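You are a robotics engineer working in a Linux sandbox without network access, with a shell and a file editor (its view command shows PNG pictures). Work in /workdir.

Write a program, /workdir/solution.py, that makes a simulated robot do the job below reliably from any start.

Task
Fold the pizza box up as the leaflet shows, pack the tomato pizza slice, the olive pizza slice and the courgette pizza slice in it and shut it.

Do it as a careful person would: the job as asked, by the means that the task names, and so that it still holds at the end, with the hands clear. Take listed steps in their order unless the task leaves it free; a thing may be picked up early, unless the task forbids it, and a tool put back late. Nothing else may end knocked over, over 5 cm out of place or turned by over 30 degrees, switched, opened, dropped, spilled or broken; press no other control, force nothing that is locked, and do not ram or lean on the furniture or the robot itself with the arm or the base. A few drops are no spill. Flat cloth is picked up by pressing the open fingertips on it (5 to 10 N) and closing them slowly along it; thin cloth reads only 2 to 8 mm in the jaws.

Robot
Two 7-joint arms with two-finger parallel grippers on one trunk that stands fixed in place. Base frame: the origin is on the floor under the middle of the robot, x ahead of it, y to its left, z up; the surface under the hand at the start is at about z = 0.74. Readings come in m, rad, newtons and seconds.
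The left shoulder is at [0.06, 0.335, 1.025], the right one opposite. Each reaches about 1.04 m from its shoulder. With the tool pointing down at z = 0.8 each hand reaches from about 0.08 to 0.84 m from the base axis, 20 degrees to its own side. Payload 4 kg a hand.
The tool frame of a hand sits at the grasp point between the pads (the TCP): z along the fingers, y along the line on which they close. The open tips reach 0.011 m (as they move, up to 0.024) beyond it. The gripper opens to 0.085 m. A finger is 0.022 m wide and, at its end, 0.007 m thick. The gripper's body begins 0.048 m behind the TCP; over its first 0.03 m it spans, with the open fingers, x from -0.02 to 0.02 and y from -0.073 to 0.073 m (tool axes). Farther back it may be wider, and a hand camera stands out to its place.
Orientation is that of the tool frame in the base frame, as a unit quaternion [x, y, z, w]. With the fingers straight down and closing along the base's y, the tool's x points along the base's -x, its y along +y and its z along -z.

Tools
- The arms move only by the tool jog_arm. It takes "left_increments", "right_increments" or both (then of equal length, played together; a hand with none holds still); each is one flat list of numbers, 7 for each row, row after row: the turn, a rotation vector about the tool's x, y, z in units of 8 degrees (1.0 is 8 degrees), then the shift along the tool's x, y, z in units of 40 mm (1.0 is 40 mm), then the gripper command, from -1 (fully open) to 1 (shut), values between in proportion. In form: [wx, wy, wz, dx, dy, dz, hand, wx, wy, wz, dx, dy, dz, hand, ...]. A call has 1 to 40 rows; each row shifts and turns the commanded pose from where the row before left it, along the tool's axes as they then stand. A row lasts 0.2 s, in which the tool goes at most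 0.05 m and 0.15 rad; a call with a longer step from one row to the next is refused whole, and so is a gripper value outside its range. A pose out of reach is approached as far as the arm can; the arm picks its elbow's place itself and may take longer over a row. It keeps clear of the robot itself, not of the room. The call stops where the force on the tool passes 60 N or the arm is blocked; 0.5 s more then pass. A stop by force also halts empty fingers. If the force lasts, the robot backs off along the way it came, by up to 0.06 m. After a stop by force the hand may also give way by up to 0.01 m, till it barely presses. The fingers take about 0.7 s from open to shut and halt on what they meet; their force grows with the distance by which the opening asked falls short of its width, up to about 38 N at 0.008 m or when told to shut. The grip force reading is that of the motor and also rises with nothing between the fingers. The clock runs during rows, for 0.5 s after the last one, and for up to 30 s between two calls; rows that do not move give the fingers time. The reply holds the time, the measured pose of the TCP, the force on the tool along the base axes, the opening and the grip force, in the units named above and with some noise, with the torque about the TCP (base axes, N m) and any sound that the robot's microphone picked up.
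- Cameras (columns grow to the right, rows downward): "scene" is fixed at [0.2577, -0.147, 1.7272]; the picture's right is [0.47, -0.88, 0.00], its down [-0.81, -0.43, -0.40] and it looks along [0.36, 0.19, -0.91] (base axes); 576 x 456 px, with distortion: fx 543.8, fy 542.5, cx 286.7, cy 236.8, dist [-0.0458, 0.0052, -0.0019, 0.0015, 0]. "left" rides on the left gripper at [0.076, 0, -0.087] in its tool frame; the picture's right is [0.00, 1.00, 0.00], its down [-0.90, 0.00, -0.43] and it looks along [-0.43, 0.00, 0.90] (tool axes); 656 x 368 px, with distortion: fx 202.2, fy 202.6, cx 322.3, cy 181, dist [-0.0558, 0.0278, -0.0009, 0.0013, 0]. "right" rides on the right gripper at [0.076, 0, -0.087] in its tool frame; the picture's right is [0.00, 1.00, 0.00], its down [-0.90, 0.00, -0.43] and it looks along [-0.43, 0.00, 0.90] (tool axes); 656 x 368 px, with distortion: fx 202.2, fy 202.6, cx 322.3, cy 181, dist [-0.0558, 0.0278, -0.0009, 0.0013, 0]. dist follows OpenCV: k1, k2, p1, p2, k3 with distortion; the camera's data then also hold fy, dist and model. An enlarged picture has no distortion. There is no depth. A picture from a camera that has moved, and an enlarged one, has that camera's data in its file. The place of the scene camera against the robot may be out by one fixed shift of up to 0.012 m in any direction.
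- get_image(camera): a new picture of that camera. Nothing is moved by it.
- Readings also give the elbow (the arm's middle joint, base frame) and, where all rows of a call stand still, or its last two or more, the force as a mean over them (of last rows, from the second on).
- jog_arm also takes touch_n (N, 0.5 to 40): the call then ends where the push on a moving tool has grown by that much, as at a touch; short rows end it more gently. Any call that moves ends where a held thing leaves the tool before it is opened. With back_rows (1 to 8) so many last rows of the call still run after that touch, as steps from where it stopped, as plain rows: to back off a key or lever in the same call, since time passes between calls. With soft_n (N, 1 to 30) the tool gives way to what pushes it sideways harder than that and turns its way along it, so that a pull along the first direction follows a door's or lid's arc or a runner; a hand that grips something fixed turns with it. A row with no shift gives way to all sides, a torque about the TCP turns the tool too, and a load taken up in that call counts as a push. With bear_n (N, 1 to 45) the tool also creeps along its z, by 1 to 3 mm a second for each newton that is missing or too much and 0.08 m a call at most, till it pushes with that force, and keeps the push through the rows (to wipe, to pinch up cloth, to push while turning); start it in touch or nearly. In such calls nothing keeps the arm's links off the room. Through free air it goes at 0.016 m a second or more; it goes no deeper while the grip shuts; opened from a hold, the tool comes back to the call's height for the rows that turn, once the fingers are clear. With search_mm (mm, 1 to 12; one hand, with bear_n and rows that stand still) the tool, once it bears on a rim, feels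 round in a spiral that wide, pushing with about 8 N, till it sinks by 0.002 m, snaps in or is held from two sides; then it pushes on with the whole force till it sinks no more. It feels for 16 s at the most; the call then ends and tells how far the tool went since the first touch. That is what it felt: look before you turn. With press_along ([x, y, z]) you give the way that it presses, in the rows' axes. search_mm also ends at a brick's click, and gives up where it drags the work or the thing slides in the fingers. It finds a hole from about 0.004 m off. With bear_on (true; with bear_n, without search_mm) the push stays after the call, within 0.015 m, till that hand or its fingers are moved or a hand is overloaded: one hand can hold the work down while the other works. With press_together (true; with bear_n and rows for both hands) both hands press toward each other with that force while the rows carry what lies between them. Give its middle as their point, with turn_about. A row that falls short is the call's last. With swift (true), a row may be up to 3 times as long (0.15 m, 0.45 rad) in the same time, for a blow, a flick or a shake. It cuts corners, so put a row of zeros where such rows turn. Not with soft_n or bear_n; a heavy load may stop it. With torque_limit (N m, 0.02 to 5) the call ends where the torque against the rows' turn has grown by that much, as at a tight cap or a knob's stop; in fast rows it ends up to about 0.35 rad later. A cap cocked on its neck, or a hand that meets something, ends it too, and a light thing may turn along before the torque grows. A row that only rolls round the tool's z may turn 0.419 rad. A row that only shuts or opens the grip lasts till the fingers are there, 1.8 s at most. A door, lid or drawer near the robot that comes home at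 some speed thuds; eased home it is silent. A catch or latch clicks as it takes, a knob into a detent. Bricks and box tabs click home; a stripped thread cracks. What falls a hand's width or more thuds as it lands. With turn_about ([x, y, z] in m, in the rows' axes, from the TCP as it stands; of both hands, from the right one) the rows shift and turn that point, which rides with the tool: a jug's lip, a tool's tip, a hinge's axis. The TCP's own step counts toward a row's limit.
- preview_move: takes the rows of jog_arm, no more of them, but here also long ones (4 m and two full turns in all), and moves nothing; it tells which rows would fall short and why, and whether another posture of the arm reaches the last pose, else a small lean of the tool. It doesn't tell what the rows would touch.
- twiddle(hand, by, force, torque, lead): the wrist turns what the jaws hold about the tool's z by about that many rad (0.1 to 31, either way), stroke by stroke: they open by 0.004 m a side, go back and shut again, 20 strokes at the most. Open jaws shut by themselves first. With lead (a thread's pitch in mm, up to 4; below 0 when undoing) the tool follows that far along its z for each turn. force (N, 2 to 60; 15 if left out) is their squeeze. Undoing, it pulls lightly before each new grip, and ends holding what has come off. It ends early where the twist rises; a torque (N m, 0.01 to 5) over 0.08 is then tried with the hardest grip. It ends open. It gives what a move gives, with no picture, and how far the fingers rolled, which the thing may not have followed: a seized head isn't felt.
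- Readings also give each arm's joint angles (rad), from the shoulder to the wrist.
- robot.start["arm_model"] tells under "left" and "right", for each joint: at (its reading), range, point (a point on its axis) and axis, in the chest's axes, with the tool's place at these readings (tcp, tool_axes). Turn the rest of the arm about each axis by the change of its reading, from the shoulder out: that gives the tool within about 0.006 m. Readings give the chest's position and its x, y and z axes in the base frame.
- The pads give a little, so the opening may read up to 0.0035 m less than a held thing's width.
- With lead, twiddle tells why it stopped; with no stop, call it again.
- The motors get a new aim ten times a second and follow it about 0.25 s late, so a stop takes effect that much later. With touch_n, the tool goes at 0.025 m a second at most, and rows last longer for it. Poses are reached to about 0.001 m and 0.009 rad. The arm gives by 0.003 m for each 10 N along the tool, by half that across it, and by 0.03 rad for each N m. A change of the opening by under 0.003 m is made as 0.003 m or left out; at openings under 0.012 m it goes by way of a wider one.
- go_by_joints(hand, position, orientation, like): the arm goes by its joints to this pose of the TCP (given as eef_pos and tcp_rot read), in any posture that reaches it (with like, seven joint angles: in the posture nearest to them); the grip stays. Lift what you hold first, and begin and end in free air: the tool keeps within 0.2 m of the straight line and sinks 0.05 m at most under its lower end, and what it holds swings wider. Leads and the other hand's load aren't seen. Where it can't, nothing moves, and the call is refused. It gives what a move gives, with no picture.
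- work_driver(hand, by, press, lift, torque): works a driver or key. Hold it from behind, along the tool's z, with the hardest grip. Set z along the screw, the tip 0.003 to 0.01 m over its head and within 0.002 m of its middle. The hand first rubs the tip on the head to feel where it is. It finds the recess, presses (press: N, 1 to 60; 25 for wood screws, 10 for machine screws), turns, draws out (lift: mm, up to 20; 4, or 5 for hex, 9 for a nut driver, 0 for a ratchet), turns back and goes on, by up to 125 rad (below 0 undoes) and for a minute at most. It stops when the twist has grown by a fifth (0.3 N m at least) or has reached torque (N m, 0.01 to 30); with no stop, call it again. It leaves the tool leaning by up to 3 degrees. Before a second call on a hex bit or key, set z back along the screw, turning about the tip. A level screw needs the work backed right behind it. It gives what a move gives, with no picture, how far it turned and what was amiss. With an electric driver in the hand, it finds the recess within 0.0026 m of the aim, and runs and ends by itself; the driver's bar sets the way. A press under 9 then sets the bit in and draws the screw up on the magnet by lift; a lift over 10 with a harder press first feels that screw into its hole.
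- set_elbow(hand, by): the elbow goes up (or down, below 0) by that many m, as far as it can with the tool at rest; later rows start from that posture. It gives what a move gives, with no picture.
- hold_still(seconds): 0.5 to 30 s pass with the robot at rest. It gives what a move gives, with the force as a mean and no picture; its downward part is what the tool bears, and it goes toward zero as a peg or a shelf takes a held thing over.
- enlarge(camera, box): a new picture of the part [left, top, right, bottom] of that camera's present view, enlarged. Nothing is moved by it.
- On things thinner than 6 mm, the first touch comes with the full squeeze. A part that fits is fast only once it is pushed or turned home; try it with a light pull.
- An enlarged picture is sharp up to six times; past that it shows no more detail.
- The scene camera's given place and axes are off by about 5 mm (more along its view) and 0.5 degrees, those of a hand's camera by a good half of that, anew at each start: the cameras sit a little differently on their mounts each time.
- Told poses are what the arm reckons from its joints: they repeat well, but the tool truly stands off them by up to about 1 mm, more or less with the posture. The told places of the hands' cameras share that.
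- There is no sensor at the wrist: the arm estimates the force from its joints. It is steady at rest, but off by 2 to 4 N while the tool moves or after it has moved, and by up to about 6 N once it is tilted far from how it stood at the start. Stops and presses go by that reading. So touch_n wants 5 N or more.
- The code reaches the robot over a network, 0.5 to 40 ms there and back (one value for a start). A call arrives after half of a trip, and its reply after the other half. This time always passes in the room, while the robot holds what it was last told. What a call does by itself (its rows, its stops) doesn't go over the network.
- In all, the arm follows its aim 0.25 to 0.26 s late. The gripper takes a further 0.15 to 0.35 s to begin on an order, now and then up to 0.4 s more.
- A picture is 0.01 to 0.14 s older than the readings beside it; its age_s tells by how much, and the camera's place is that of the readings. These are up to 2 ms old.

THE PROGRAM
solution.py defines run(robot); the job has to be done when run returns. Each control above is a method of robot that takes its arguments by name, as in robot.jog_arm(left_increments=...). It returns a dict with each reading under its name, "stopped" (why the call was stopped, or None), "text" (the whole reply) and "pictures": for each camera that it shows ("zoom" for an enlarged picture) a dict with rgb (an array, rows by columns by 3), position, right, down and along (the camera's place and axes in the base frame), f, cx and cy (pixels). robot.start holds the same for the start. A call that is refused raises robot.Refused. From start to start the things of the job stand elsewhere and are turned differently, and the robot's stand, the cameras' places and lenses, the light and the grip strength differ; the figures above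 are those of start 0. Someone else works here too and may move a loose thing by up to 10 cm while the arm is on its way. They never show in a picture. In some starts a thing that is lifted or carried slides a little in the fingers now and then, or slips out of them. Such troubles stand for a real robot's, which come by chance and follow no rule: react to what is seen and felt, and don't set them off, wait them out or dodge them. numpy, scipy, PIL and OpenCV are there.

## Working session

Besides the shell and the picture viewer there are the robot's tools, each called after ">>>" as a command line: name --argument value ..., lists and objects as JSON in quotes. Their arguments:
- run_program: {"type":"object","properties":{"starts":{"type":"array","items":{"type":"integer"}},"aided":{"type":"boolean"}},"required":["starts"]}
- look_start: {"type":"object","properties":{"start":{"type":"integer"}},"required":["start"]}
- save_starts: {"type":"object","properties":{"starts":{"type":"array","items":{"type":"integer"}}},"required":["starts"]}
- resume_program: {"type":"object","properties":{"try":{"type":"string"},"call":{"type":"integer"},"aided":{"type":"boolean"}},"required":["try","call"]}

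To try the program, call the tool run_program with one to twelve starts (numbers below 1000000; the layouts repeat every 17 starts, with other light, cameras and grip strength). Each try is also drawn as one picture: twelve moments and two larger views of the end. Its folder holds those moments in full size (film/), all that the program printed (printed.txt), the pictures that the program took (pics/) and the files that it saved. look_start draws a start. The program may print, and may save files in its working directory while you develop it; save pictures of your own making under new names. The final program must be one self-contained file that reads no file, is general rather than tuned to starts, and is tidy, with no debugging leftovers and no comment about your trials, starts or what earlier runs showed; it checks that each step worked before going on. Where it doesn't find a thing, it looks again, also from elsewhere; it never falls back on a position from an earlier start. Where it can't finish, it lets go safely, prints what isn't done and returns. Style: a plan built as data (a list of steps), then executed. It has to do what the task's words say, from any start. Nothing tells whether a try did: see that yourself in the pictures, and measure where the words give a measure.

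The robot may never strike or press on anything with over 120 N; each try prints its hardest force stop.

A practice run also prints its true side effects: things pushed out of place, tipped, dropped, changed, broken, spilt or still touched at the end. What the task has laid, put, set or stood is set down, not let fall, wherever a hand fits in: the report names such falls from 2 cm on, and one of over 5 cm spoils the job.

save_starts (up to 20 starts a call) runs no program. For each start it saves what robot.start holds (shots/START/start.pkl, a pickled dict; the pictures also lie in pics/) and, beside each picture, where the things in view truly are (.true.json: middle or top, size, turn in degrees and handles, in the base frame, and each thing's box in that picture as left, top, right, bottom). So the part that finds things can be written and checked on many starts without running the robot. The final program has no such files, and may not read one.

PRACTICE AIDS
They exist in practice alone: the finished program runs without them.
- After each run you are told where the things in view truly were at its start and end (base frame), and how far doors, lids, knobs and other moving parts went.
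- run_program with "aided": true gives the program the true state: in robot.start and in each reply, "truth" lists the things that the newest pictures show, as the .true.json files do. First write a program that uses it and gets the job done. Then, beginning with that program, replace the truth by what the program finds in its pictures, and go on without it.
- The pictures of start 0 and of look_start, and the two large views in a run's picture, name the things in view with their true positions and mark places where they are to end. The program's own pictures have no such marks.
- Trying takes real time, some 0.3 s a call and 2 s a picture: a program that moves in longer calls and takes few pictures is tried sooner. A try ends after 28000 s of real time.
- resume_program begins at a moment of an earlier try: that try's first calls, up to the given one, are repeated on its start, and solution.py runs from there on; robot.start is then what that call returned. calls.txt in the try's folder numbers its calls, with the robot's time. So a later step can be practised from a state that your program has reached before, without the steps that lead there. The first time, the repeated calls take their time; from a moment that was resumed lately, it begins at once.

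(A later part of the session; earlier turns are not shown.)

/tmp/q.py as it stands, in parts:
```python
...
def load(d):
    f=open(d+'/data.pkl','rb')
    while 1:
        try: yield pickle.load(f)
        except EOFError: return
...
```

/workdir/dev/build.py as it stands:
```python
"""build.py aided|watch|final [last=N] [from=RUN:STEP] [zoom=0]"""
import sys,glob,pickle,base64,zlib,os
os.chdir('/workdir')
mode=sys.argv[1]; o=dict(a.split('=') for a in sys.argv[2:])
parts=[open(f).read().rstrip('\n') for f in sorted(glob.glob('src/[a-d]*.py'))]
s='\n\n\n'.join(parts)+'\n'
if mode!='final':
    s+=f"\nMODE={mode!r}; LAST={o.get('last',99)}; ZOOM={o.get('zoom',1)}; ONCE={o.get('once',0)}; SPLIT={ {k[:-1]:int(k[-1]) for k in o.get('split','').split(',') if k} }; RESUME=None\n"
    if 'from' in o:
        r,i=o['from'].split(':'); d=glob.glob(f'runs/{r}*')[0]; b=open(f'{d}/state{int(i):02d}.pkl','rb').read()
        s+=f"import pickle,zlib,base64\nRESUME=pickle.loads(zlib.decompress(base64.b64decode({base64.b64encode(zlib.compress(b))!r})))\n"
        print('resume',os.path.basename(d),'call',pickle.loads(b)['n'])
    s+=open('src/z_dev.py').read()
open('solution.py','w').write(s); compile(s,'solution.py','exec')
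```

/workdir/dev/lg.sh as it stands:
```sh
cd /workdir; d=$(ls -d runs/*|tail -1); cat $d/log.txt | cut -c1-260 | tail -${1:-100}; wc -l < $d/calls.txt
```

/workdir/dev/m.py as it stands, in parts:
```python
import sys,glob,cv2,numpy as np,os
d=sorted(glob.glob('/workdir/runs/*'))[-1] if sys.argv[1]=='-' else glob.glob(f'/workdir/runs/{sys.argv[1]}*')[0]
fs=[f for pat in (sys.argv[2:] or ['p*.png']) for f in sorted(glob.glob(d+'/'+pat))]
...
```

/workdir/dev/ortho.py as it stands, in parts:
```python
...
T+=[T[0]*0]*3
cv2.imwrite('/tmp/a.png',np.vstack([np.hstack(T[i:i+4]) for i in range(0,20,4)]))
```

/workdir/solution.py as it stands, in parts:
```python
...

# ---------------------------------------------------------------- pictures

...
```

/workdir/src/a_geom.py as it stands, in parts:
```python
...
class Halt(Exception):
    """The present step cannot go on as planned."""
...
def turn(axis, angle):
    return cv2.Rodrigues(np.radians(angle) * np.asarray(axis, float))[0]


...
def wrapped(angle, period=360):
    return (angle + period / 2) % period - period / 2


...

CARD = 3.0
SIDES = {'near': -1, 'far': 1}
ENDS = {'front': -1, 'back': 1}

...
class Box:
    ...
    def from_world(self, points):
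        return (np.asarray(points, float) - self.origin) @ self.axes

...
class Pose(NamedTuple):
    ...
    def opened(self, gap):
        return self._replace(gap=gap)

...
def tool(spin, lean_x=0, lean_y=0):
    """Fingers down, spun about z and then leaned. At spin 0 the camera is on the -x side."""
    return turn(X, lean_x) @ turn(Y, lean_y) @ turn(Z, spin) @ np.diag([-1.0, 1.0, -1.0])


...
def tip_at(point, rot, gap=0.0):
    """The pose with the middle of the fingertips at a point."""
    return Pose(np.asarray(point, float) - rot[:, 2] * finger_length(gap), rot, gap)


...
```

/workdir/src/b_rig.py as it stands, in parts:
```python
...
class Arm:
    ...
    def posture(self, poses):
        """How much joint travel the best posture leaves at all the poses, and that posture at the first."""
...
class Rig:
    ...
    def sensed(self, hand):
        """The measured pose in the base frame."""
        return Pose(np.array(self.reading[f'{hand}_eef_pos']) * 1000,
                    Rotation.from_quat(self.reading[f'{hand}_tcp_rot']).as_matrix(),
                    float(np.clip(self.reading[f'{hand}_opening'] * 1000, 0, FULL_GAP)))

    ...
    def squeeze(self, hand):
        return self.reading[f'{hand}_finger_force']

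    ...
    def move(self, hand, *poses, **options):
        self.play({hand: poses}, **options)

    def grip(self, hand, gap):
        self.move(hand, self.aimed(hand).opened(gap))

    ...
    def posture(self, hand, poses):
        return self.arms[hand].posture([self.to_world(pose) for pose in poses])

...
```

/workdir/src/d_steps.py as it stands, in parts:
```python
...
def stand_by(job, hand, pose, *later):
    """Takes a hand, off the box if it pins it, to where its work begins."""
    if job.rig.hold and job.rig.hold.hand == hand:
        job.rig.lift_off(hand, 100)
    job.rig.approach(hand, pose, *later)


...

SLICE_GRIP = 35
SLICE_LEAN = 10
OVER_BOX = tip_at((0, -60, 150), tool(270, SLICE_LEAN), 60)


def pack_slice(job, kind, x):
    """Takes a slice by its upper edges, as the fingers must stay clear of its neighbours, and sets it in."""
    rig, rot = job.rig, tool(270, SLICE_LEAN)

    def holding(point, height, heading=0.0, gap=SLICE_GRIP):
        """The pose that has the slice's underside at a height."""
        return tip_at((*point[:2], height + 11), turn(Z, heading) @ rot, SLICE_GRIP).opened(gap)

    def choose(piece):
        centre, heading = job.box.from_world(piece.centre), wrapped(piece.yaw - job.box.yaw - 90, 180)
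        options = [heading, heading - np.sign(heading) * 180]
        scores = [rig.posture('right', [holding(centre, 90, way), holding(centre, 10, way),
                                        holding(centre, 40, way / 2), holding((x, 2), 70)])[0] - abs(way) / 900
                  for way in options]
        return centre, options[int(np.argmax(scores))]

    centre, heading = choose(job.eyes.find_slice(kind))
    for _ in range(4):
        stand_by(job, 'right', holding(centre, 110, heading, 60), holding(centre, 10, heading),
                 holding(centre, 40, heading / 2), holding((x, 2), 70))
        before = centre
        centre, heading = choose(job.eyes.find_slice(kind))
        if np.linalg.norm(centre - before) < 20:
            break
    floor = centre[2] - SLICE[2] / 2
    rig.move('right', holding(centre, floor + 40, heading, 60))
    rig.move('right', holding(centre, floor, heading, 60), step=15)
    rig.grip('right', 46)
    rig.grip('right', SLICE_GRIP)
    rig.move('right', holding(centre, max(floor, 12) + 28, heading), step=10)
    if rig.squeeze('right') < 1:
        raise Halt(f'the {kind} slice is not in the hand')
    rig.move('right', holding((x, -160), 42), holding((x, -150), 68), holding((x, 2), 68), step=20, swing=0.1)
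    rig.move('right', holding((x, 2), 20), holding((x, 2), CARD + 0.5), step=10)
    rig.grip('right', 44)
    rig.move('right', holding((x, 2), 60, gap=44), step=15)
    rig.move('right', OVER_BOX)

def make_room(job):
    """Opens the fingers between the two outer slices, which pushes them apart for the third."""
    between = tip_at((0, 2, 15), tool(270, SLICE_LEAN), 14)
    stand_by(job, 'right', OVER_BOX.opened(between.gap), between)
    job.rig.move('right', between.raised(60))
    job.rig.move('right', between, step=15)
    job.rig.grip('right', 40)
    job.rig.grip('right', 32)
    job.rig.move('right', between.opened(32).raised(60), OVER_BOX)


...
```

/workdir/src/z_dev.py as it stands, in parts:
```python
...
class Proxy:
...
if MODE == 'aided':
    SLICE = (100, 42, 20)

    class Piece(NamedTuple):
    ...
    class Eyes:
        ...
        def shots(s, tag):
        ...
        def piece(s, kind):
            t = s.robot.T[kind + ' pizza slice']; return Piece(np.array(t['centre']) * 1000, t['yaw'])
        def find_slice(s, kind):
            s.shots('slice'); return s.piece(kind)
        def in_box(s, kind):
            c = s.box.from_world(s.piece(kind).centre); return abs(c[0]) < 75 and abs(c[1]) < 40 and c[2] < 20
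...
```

```bash
cd /workdir; cut -c1-200 runs/038*/log.txt | tail -50; tail -32 runs/038*/solution.py | grep -v CMD= | cut -c1-220; cat > dev/v.py <<'E'
"""v.py RUN glob cams -> /tmp/a.png"""
import sys,glob,pickle,cv2,numpy as np,os
d=sorted(glob.glob('/workdir/runs/*'))[-1] if sys.argv[1]=='-' else glob.glob(f'/workdir/runs/{sys.argv[1]}*')[0]
fs=[f for pat in sys.argv[2].split(',') for f in sorted(glob.glob(f'{d}/v{pat}*.pkl'))]; cams=sys.argv[3].split(',') if len(sys.argv)>3 else ['left','right','zoom']
W=int(os.environ.get('W',500)); N=int(os.environ.get('N',3)); H=int(W*(.79 if cams==['zoom'] else .57)); ims=[]
for f in fs:
    P=pickle.load(open(f,'rb'))['pictures']
    for c in cams:
        o=np.zeros((H,W,3),'u1')
        if c in P:
            i=P[c]['rgb'][...,::-1]; k=min(W/i.shape[1],H/i.shape[0]); i=cv2.resize(i,None,fx=k,fy=k,interpolation=cv2.INTER_AREA); o[:i.shape[0],:i.shape[1]]=i[:H,:W]
        cv2.putText(o,os.path.basename(f)[:4]+c[0],(4,14),0,0.5,(0,0,255),1); ims.append(o)
while len(ims)%N: ims.append(ims[0]*0)
cv2.imwrite('/tmp/a.png',np.vstack([np.hstack(ims[i:i+N]) for i in range(0,len(ims),N)]))
E
ls runs/055*/ | grep '^v' | tr '\n' ' '; W=656 N=2 python3 dev/v.py 055 298,302 right,zoom
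```

```text
568 open r: e-1.9,-1.0,-0.1 F2.1,1.7,1.7 o46.4/0.1  | 
569  r: e-1.8,-0.9,-108.5 F2.1,1.7,1.6 o46.4/0.1  | 
RESET right
572  r: e0.3,-0.1,1.1 F0.9,2.0,-0.4 o60.3/0.2  | bw=42.4 lbe=86.2 l=20.3 lf=99.6 rbe=88.0 wt=93.1 box=596,157,-7.0,0
574  r: e0.0,-0.2,1.0 F-0.4,3.6,0.3 o60.3/0.0  | 
576  r: e-0.1,-0.2,0.9 F-0.2,3.6,0.4 o47.6/0.0  | 
578 grip r: e-0.1,-0.2,1.4 F0.1,3.1,0.5 o36.8/2.8  | 
580 lift r: e0.3,0.0,0.6 F2.5,1.6,-1.0 o36.8/3.2  | 
{'name': 'olive pizza slice', 'centre': [0.555, -0.167, 0.861], 'size': [0.1, 0.042, 0.02], 'yaw': -160.0, 'tilt': 0, 'foot_top_z': [0.851, 0.871]}
584  r: e-0.4,-0.3,-0.8 F0.5,1.3,-0.5 o36.8/2.4  | iw=86.1
587 set r: e0.6,0.6,2.6 F1.0,3.4,5.1 o36.8/3.9  | bw=40.8 lbe=86.3 ls=90.0
589 open r: e0.7,0.6,2.6 F0.1,3.3,1.6 o46.1/0.0  | 
591  r: e-0.6,0.4,0.3 F0.2,1.2,0.8 o46.1/0.0  | 
592  r: e-0.8,0.2,-0.4 F-0.5,2.6,-1.0 o9.9/0.1  | 
595  r: e0.1,0.5,0.3 F-1.5,1.6,0.6 o9.9/0.1  | 
597 spread r: e-0.2,0.6,0.1 F0.6,1.6,0.1 o44.1/0.0  | ls=89.9 l=20.2
598  r: e-0.2,0.6,0.1 F0.1,1.6,0.0 o38.0/0.0  | 
599  r: e-0.3,0.8,0.3 F-0.2,1.1,1.0 o60.0/0.1  | box=595,157,-7.0,0
603  r: e1.1,0.7,1.9 F-1.2,0.8,-1.8 o60.0/0.0  | 
606  r: e1.8,0.1,2.1 F-1.4,1.3,-0.3 o60.0/0.1  | 
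608  r: e1.6,0.2,1.7 F-0.6,1.0,-0.2 o46.7/0.1  | 
610 grip r: e1.6,0.2,2.0 F-0.7,0.8,0.4 o39.7/1.9  | 
612 lift r: e0.7,0.4,2.1 F-0.2,1.4,0.4 o39.1/1.2  | 
{'name': 'courgette pizza slice', 'centre': [0.585, -0.239, 0.862], 'size': [0.1, 0.042, 0.02], 'yaw': -160.0, 'tilt': 0, 'foot_top_z': [0.852, 0.872]}
616  r: e-0.4,0.5,-0.3 F0.4,3.4,1.6 o39.1/1.3  | 
618 set r: e-0.2,0.8,10.3 F-0.2,2.0,1.1 o39.7/1.0  STOP stopped in row 8 (right hand): the held thing left the tool; the commanded pose is now the measured one | bw=40.7 lbe=86.4 ls=90.1
620 open r: e0.5,0.1,1.0 F1.0,1.0,-0.6 o46.4/0.0  | 
621  r: e0.4,-0.2,1.9 F1.5,0.8,0.6 o46.4/0.1  | 
[ 40.8 -60.4  13. ] -99.0
[-59.4  -0.7  37. ] -91.0
[ 1.6  1.2 35. ] -82.0
624  r: e0.0,0.7,0.0 F0.3,1.1,-0.6  | 
632 joints r: e0.1,0.3,0.1 F-0.3,2.1,0.8  | 
634 h.near r: e-0.1,-0.5,0.1 F-0.4,1.1,-0.5  | 
635 h.press15 r: e2.1,-0.5,3.7 F0.6,1.6,4.8  | bw=40.6 box=594,157,-7.0,0
639 b90 l: e-1.7,0.9,1.3 F-2.8,1.6,2.2  | bw=88.9 lbe=89.5 ls=89.5 l=36.5 rlw=93.1 box=596,130,-22.0,0
640 unhold r: e0.2,-0.2,0.0 F-1.7,2.2,0.1  | bw=88.6 l=34.8 lf=95.8 rbe=89.5 box=596,127,-23.0,0
642 out r: e0.6,-0.2,0.5 F-1.4,1.9,-1.9  | bw=88.9 l=33.8 lf=88.6 box=596,126,-23.0,0
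645 l(65, 80) l: e0.3,0.5,0.1 F0.7,1.4,1.7  | bw=90.3 lbe=89.8 l=35.2 rbe=89.8 box=612,90,-16.0,0
646 l(70, 85) l: e-0.2,0.4,0.5 F1.1,0.3,1.2  | bw=90.5 lbe=90.0 l=42.3 rbe=90.0 box=612,89,-15.0,0
647 l(75, 90) l: e0.6,0.1,1.0 F2.1,0.8,2.4  | l=50.4 box=611,88,-14.0,0
649 l(80, 95) l: e-0.1,0.3,0.9 F1.3,1.8,1.8  | l=60.0 box=610,87,-14.0,0
650 l(85, 100) l: e-0.3,-0.2,0.7 F1.5,0.8,2.0  | l=70.1 box=609,85,-13.0,0
651 l(90, 105) l: e0.1,4.1,7.0 F-2.9,5.3,13.9  | fw=89.4 lbe=90.1 l=73.3 rbe=90.1
652 d3 l: e0.1,4.0,9.9 F-5.0,5.4,19.4  | lf=88.4 box=610,85,-13.0,0
654 d7 l: e0.3,3.9,13.8 F-7.7,5.6,27.0  | l=73.4 lf=88.1
655 d12 l: e0.4,3.9,18.7 r0.8 F-11.0,5.7,35.8  | lf=87.6
662 wait7  | l=73.6 lf=84.6 box=610,84,-13.0,0
664 up l: e-0.5,-0.3,0.1 F0.2,0.8,0.6  | fw=89.5 lbe=90.0 l=69.8 lf=84.4 rbe=90.0 box=608,81,-13.0,0
668 up l: e-0.2,-0.2,1.0 F1.0,0.2,-0.9  | bw=65.5 lbe=88.0 l=51.8 rbe=88.4 box=609,81,-12.0,0
            w.go(right=[G(c+Z*110,Rp,60)])
            w.go(right=[G(c+Z*30,Rp,60),G(c,Rp,60)],step=20,still=1)
            w.go(right=[G(c,Rp,47)],still=3)
        w.go(right=[G(c,Rp,g)],still=4,tag='grip')
        w.go(right=[G(c+Z*100,Rp,g)],step=20,still=3,tag='lift'); print(w.T[n+' pizza slice'])
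        w.go(right=[G([x,2,125],R,g)],step=25,rstep=.1); w.go(right=[G([x,2,30],R,g),G([x,2,16.5],R,g)],step=15,still=2,tag='set')
        w.go(right=[G([x,2,16.5],R,46)],still=4,tag='open'); w.go(right=[G([x,2,125],R,46)],step=20)
    w.pic('scene','b',[0,0,50],400); w.pic('right','r')
    for n in('tomato','olive','courgette'): t=w.T[n+' pizza slice']; print(w.B.T@(np.array(t['centre'])*1000-w.C),t['yaw'])
def run(robot):
    w=W(robot); w.frame(); w.lenient=1
    RH=rx(38)@rz(90)@DOWN; X=-72
    def K(y,z,t): R=rx(-t)@rz(-90)@DOWN; return tip(np.array([X,y,z])+11*R[:,0],R)
    def Q(b,l,r,d=0):
        s,c=sc(b); S,C=sc(b+l); return K(81.5+51.1*c+r*C+(1.5-d)*S,1.5+51.1*s+r*S-(1.5-d)*C,np.clip(120-b-l,0,55))
    slices(w); w.lenient=0
    w.go(right=[tip([-30,-150,170],w.B.T@w.cmd['right'][1])]); joints(w,'right',tip([-91.5,-60,130],RH))
    hold2(w,'right',(-91.5,-40),RH,15,60)
    w.go(left=[Q(b,l,55) for b,l in((55,25),(65,35),(75,42),(90,48))],step=12,tag='b90',still=2)
    unhold2(w,'right',20); w.go(right=[tip([-130,-200,120],RH)],tag='out')
    def Q2(l,r,d=0,Q=Q): return Q(90,l,r,d)
    for L in (((55,65),(60,70),(65,80)),((70,85),),((75,90),),((80,95),),((85,100),),((90,105),)):
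        w.go(left=[Q2(*l) for l in L],step=8,tag=f'l{L[-1]}',still=2)
        if L[-1][0] in(70,80): w.pic('scene','b',[0,0,50],350)
    Q_=Q; Q=lambda l,r,d=0:Q_(90,l,105,d)
    for d in (3,7,12): w.go(left=[Q(90,125,d)],step=4,tag=f'd{d}',still=2)
    w.pic('scene','b',[0,0,50],350)
    wait(w,7)
    w.go(left=[Q(90,125,-10)],step=4,tag='up',still=2)
    w.go(left=[Q(90,125,-120)],step=8,tag='up',still=2)
    w.pic('scene','b',[0,0,50],350)
v205_look.pkl v210_look.pkl v224_look.pkl v231_look.pkl v236_look.pkl v250_look.pkl v263_look.pkl v270_look.pkl v275_look.pkl v281_look.pkl v295_look.pkl v298_slice.pkl v302_slice.pkl v310_look.pkl v313_slice.pkl v318_slice.pkl v322_slice.pkl v331_look.pkl 
```

View /tmp/a.png

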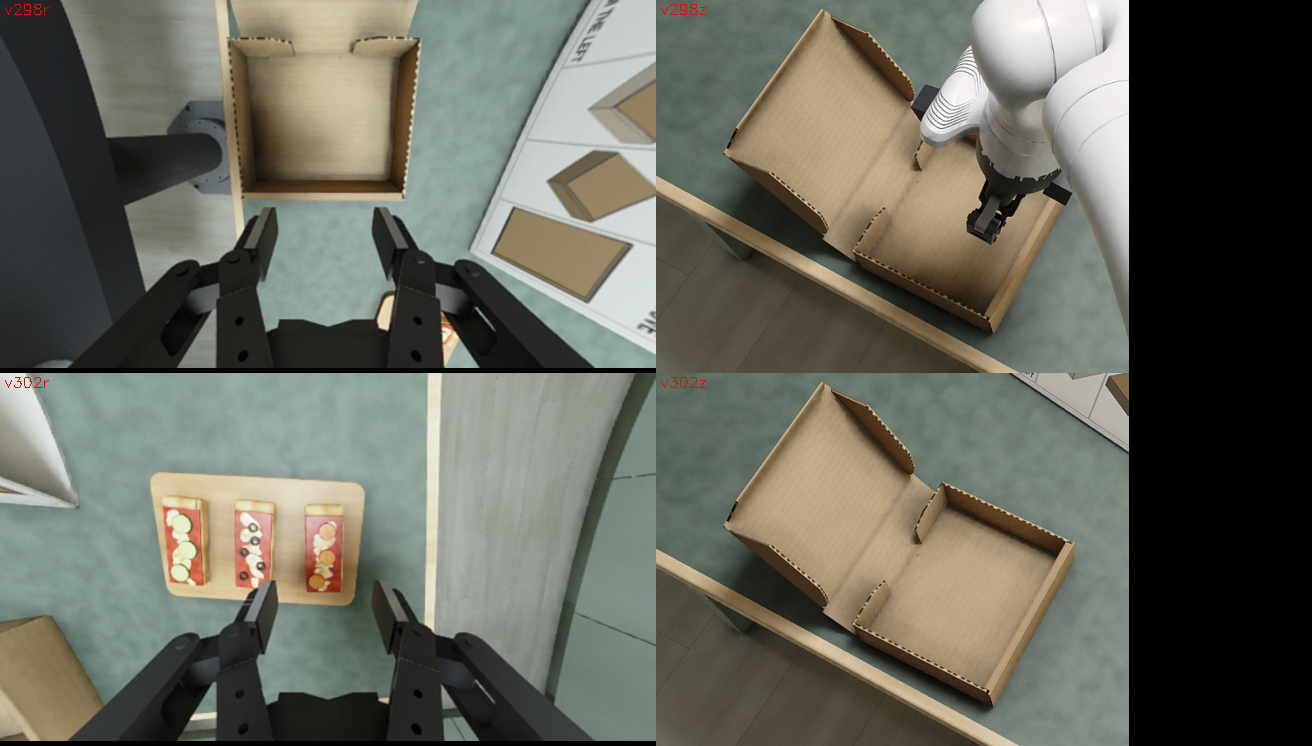

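```bash
cd /workdir
python3 - <<'E'
s=open('src/d_steps.py').read()
a=s.index("SLICE_GRIP = 35"); b=s.index("def make_room(job):")
s=s[:a]+'''SLICE_LEAN = 10
OVER_BOX = tip_at((0, -60, 150), tool(270, SLICE_LEAN), 60)


def holding(point, height, heading=0.0, gap=60):
    """The pose of the right hand round a slice whose underside is at a height."""
    return tip_at((*point[:2], height + 4.5), turn(Z, heading) @ tool(270, SLICE_LEAN), SLICE_WIDTH - 5).opened(gap)


def squeeze_gently(rig):
    """Closes the fingers on a slice until they press it with a few newtons. Gives their opening."""
    for gap in (47, 37, 34, 31):
        try:
            rig.grip('right', gap)
        except Halt:
            rig.grip('right', gap)
        if gap < SLICE_WIDTH and rig.squeeze('right') > 2.2:
            break
    return gap


def carry(job, *poses, **options):
    """Moves a slice. The robot stops when it feels it leave; if it is still in the hand, it goes on."""
    for pose in poses:
        try:
            job.rig.move('right', pose, **options)
        except Halt:
            if not job.eyes.slice_in_hand():
                raise
            job.rig.move('right', pose, **options)


def pack_slice(job, kind, x):
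    """Carries a slice low over the table to the box, over the front wall, and sets it down inside."""
    rig = job.rig

    def way(centre, heading):
        return [holding(centre, 110, heading), holding(centre, 10, heading), holding(centre, 40, heading / 2),
                holding((x, 2), 70)]

    def choose(piece):
        centre, heading = job.box.from_world(piece.centre), wrapped(piece.yaw - job.box.yaw - 90, 180)
        return centre, max((heading, heading - np.sign(heading) * 180),
                           key=lambda option: rig.posture('right', way(centre, option))[0] - abs(option) / 900)

    centre, heading = choose(job.eyes.find_slice(kind))
    for _ in range(4):
        stand_by(job, 'right', *way(centre, heading))
        before = centre
        centre, heading = choose(job.eyes.find_slice(kind))
        if np.linalg.norm(centre - before) < 20:
            break
    floor = centre[2]
    rig.move('right', holding(centre, floor + 40, heading))
    rig.move('right', holding(centre, floor, heading), step=15)
    gap = squeeze_gently(rig)
    carry(job, holding(centre, 40, heading, gap), step=10)
    carry(job, holding((x, -160), 40, 0, gap), step=20, swing=0.1)
    if not job.eyes.slice_in_hand():
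        raise Halt(f'the {kind} slice is not in the hand')
    carry(job, holding((x, -150), 66, 0, gap), holding((x, 2), 66, 0, gap), holding((x, 2), 15, 0, gap), step=25)
    carry(job, holding((x, 2), CARD + 0.5, 0, gap), step=5)
    rig.grip('right', 44)
    rig.move('right', holding((x, 2), 60, gap=44), step=15)
    rig.move('right', OVER_BOX)


'''+s[b:]
s=s.replace("between = tip_at((0, 2, 15), tool(270, SLICE_LEAN), 14)","between = tip_at((0, 2, 9), tool(270, SLICE_LEAN), 14)")
s=s.replace("job.rig.grip('right', 40)\n    job.rig.grip('right', 32)","job.rig.grip('right', 48)\n    job.rig.grip('right', 32)")
open('src/d_steps.py','w').write(s)
s=open('src/z_dev.py').read()
s=s.replace("    SLICE = (100, 42, 20)\n","")
s=s.replace("return Piece(np.array(t['centre']) * 1000, t['yaw'])","return Piece(np.array(t['centre']) * 1000 - 10 * Z, t['yaw'])")
s=s.replace("        def in_box(s, kind):","""        def slice_in_hand(s):
            s.shots('held'); return any(np.linalg.norm(s.piece(k).centre - s.rig.sensed('right').tip) < 20 for k in ('tomato', 'olive', 'courgette'))
        def in_box(s, kind):""")
open('src/z_dev.py','w').write(s)
s=open('src/a_geom.py').read()
s=s.replace("CARD = 3.0\n","CARD = 3.0\nSLICE_LENGTH, SLICE_WIDTH = 100, 42\n")
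open('src/a_geom.py','w').write(s)
E
python3 dev/build.py aided from=055:18 once=1 split=shut_lid3
```

```text
resume 055_start0 call 295
```

>>> resume_program --try "055_start0" --call 295 --aided true

```text
start 0: the program ran to its end; ended at 703 s after 124 calls; force stops 0; side effects: none; picture: runs/056_start0/film.png
truly, at the start (base frame, m): pizza box middle [0.581, 0.099, 0.741], turned -11.0 degrees; tomato pizza slice middle [0.662, -0.339, 0.762], turned -7.0 degrees; pizza box inside top [0.581, 0.101, 0.743], turned -11.0 degrees; olive pizza slice middle [0.676, -0.262, 0.762], turned -13.0 degrees; courgette pizza slice middle [0.69, -0.185, 0.762], turned -13.0 degrees; pizza box left side middle [0.466, 0.122, 0.741], turned to 0.0 degrees (shut 90.0, open 0.0); pizza box left back ear middle [0.487, 0.227, 0.741], turned to 0.0 degrees (shut 90.0, open 0.0); pizza box back wall middle [0.602, 0.204, 0.741], turned to -0.0 degrees (shut 90.0, open 0.0); pizza board middle [0.676, -0.262, 0.746], turned -10.0 degrees; pizza box left front ear middle [0.445, 0.016, 0.741], turned to -0.0 degrees (shut 90.0, open 0.0); pizza box front wall middle [0.56, -0.006, 0.741], turned to -0.0 degrees (shut 90.0, open 0.0); pizza box left lid wing middle [0.517, 0.328, 0.741], turned to 0.0 degrees (shut 90.0, open 0.0); pizza box inner wall middle [0.549, -0.062, 0.741], turned to -0.0 degrees (shut 90.0, open 0.0); pizza box lid middle [0.621, 0.304, 0.741], turned to 0.0 degrees (shut 90.0, open 0.0); pizza box right side middle [0.696, 0.076, 0.741], turned to 0.0 degrees (shut 90.0, open 0.0); pizza box wall top middle [0.554, -0.034, 0.741], turned to -0.0 degrees (shut 90.0, open 0.0)
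truly, at the end (base frame, m): pizza box middle [0.52, 0.12, 0.741], turned 2.0 degrees; pizza box wall top middle [0.523, 0.041, 0.792], turned to 93.3 degrees (shut 90.0, open 0.0); pizza box back wall middle [0.517, 0.203, 0.767], turned to 87.7 degrees (shut 90.0, open 0.0); pizza box lid middle [0.52, 0.127, 0.79], turned to 94.5 degrees (shut 90.0, open 0.0); pizza box front wall middle [0.523, 0.038, 0.767], turned to 89.5 degrees (shut 90.0, open 0.0); pizza box inner wall middle [0.523, 0.045, 0.767], turned to 85.8 degrees (shut 90.0, open 0.0); pizza box lid flap middle [0.523, 0.05, 0.765], turned to 85.2 degrees (shut 90.0, open 0.0); pizza box left lid wing middle [0.434, 0.122, 0.77], turned to 93.5 degrees (shut 90.0, open 0.0); pizza box right lid wing middle [0.606, 0.127, 0.77], turned to 92.3 degrees (shut 90.0, open 0.0); pizza box left side middle [0.429, 0.117, 0.767], turned to 91.1 degrees (shut 90.0, open 0.0); pizza box right side middle [0.611, 0.123, 0.767], turned to 90.6 degrees (shut 90.0, open 0.0); pizza board middle [0.676, -0.262, 0.746], turned -10.0 degrees; box leaflet middle [0.873, 0.135, 0.873], turned -100.0 degrees
truly, parts that move: pizza box left side turns from 90 (shut) to 0 (open) degrees: 0 at the start, 0 to 91.2 on the way, 91.1 at the end; pizza box left back ear turns from 90 (shut) to 0 (open) degrees: 0 at the start, 0 to 90 on the way, 89.5 at the end; pizza box back wall turns from 90 (shut) to 0 (open) degrees: -0 at the start, -0 to 90.5 on the way, 87.7 at the end; pizza box left front ear turns from 90 (shut) to 0 (open) degrees: -0 at the start, -0 to -0 on the way, -0 at the end; pizza box front wall turns from 90 (shut) to 0 (open) degrees: -0 at the start, -0 to 89.5 on the way, 89.5 at the end; pizza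 box left lid wing turns from 90 (shut) to 0 (open) degrees: 0 at the start, 0 to 158.6 on the way, 93.5 at the end; pizza box inner wall turns from 90 (shut) to 0 (open) degrees: -0 at the start, -0 to 85.8 on the way, 85.8 at the end; pizza box lid turns from 90 (shut) to 0 (open) degrees: 0 at the start, 0 to 94.5 on the way, 94.5 at the end
```

```bash
cd /workdir; sh dev/lg.sh 200
```

```text
== 18 pack the tomato slice (call 295)
299 550s pack_slic:1015 go_b R | fw=90 wt=93 iw=86 bw=43 l=18 flp=54 ns=91 nw=94 nfe=90 nbe=90 fs=91 fag=93 ffe=90 fbe=89 @=518,122,2 tom=662,-339,762,-7,0 oli=676,-262,762,-13,0 cou=690,-185,762,-13,0
303 551s pack_slic:1021 R | 
304 553s pack_slic:1022 R | 
305 554s squeeze_g:981 R | 
306 555s squeeze_g:981 R o36.6/2.5 | 
307 557s carry:993 R o36.6/2.9 | tom=663,-339,790,-7,0
308 561s carry:993 R o36.6/3.2 | tom=568,-36,789,92,0
312 562s carry:993 R o36.6/3.2 | tom=569,-26,816,92,0
313 565s carry:993 R o36.6/2.5 | tom=564,126,815,92,0
314 566s carry:993 R o36.6/3.2 | tom=564,126,764,92,0
315 567s carry:993 R e1,0,2 F-1,-0,6 o36.6/2.6 | bw=42 tom=564,126,755,92,0
316 569s pack_slic:1030 R e-0,0,1 F-1,-1,6 | @=521,122,2 tom=565,126,753,92,0
317 570s pack_slic:1031 R | tom=565,125,753,92,0
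318 572s pack_slic:1032 R | 
== 19 pack the olive slice (call 321)
325 576s pack_slic:1015 go_b R | 
329 578s pack_slic:1021 R | 
330 579s pack_slic:1022 R | 
331 581s squeeze_g:981 R | 
332 582s squeeze_g:981 R o37.7/1.7 | 
333 583s squeeze_g:981 R o35.2/5.2 | 
334 585s carry:993 R o35.2/5.1 | oli=676,-262,789,-13,0
335 589s carry:993 R o35.2/5.3 | oli=481,-39,789,92,0
339 590s carry:993 R o35.2/5.2 | oli=481,-30,816,92,0
340 593s carry:993 R o35.2/5.1 | oli=475,123,815,92,0
341 594s carry:993 R o35.2/5.0 | oli=475,122,763,92,0
342 595s carry:993 R e1,0,3 F-0,-0,7 o35.2/5.8 | tom=565,126,753,92,0 oli=476,123,755,92,0
343 597s pack_slic:1030 R e1,0,3 F-0,-0,3 | @=520,122,2 tom=564,125,753,92,0 oli=475,122,753,92,0
344 599s pack_slic:1031 R | 
345 600s pack_slic:1032 R | 
== 20 make room for the third slice (call 348)
349 602s make_room:1038 go_b R | 
350 604s make_room:1038 R | 
351 606s make_room:1039 R | 
352 607s make_room:1040 R | 
353 609s make_room:1041 R | tom=579,126,753,93,0 oli=462,122,753,91,0
354 610s make_room:1042 R | 
355 612s make_room:1043 R | 
== 21 pack the courgette slice (call 358)
362 618s pack_slic:1015 go_b R | 
366 619s pack_slic:1021 R | 
367 621s pack_slic:1022 R | 
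368 622s squeeze_g:981 R | 
369 623s squeeze_g:981 R o37.7/2.6 | cou=690,-184,762,-13,0
370 625s carry:993 R o37.7/1.7 | cou=689,-185,789,-13,0
371 629s carry:993 R o37.7/2.2 | cou=526,-38,786,92,0
375 630s carry:993 R o37.7/1.9 | cou=525,-29,813,92,0
376 633s carry:993 R o37.7/1.9 | cou=520,123,812,92,0
377 634s carry:993 R o37.7/2.2 | cou=520,123,761,92,0
378 636s carry:993 R e0,0,2 F0,0,6 o38.1/3.0 | cou=520,124,753,92,0
379 637s pack_slic:1030 R e0,-0,2 F1,0,2 | cou=520,123,753,92,0
380 639s pack_slic:1031 R | 
381 640s pack_slic:1032 R | 
== 22 shut the lid (call 384)
385 646s shut_lid:1072 go_b R | 
386 648s shut_lid:1072 R | 
387 650s shut_lid:1073 go_b L | 
391 653s shut_lid:1075 L R | l=17 cou=520,124,753,92,0
392 655s shut_lid:1076 L | bw=62 l=18 @=520,121,2 oli=462,121,753,91,0 cou=520,123,753,92,0
393 657s shut_lid:1076 L | bw=90 l=26 fbe=90 tom=579,126,753,94,0
394 658s shut_lid:1076 L | l=46 tom=579,125,753,93,0
395 660s shut_lid:1076 L | l=66
396 663s shut_lid:1079 L | l=62 tom=579,126,753,94,0
397 665s shut_lid:1080 L e-0,0,1 F-0,-3,4 | l=64 @=520,122,2
398 666s shut_lid:1080 L e0,-0,1 F-1,-2,4 | flp=53
399 668s shut_lid:1080 L e-0,0,1 F-0,-2,4 | l=63
400 670s shut_lid:1080 L e0,0,1 F-2,-0,5 | l=62 @=520,121,2
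401 671s shut_lid:1080 L o75.5/0.8 | 
402 673s shut_lid:1080 L | 
403 674s shut_lid:1080 L | 
404 675s shut_lid:1081 L | l=63 tom=579,125,753,94,0
405 679s shut_lid:1083 R | 
406 680s shut_lid:1084 R | l=66 flp=65 tom=579,125,753,93,0
407 682s shut_lid:1084 R | bw=87 l=69 flp=82 @=520,122,2 tom=579,126,753,94,0
408 683s shut_lid:1084 R e0,-1,0 F-0,-5,3 | flp=97 fbe=89 tom=578,126,753,93,0
409 685s shut_lid:1087 L R | bw=88 l=78 flp=98 fbe=90 tom=579,126,753,93,0
410 686s shut_lid:1088 L e0,1,2 F-2,3,3 | l=80 flp=97
411 688s shut_lid:1089 R | fw=89 flp=94 tom=579,125,753,93,0
412 691s shut_lid:1090 L | fw=90 l=92 flp=87 fag=92 @=520,120,2 tom=579,124,753,93,0 oli=462,119,753,91,0 cou=520,121,753,92,0
413 692s shut_lid:1090 L | l=94 flp=85
414 700s shut_lid:1091 hold | 
415 701s shut_lid:1092 L | 
416 703s shut_lid:1093 L R | 
cpu 3
419
```

View /workdir/runs/056_start0/film.png

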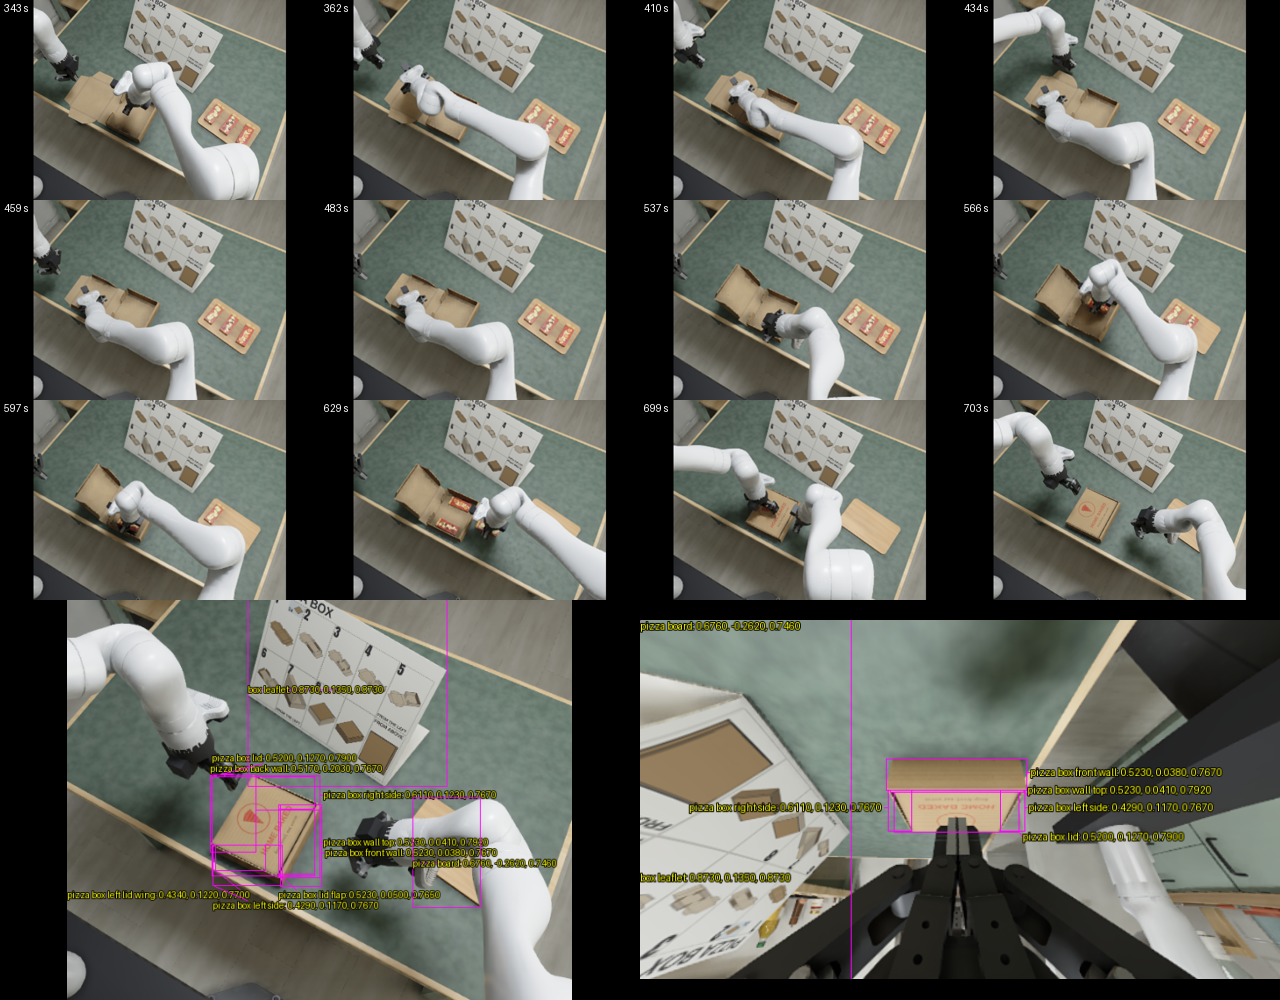

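```bash
cd /workdir; ls runs/051*/ | grep '^v' | tr '\n' ' '; W=400 N=4 python3 dev/v.py 051 005,010,020,044,049,064,080,089,105,110,118,143 left,right
```

```text
v005_survey.pkl v010_survey.pkl v013_look.pkl v020_look.pkl v027_look.pkl v032_look.pkl v039_look.pkl v044_look.pkl v049_look.pkl v064_look.pkl v080_look.pkl v089_look.pkl v098_look.pkl v105_look.pkl v110_look.pkl v118_look.pkl v127_look.pkl v135_look.pkl v143_look.pkl v154_look.pkl v183_look.pkl v188_look.pkl v193_look.pkl v220_look.pkl v226_look.pkl v231_look.pkl v259_look.pkl v264_look.pkl v269_look.pkl v290_look.pkl v296_look.pkl v301_look.pkl v322_look.pkl v328_look.pkl v333_look.pkl v349_look.pkl 
```

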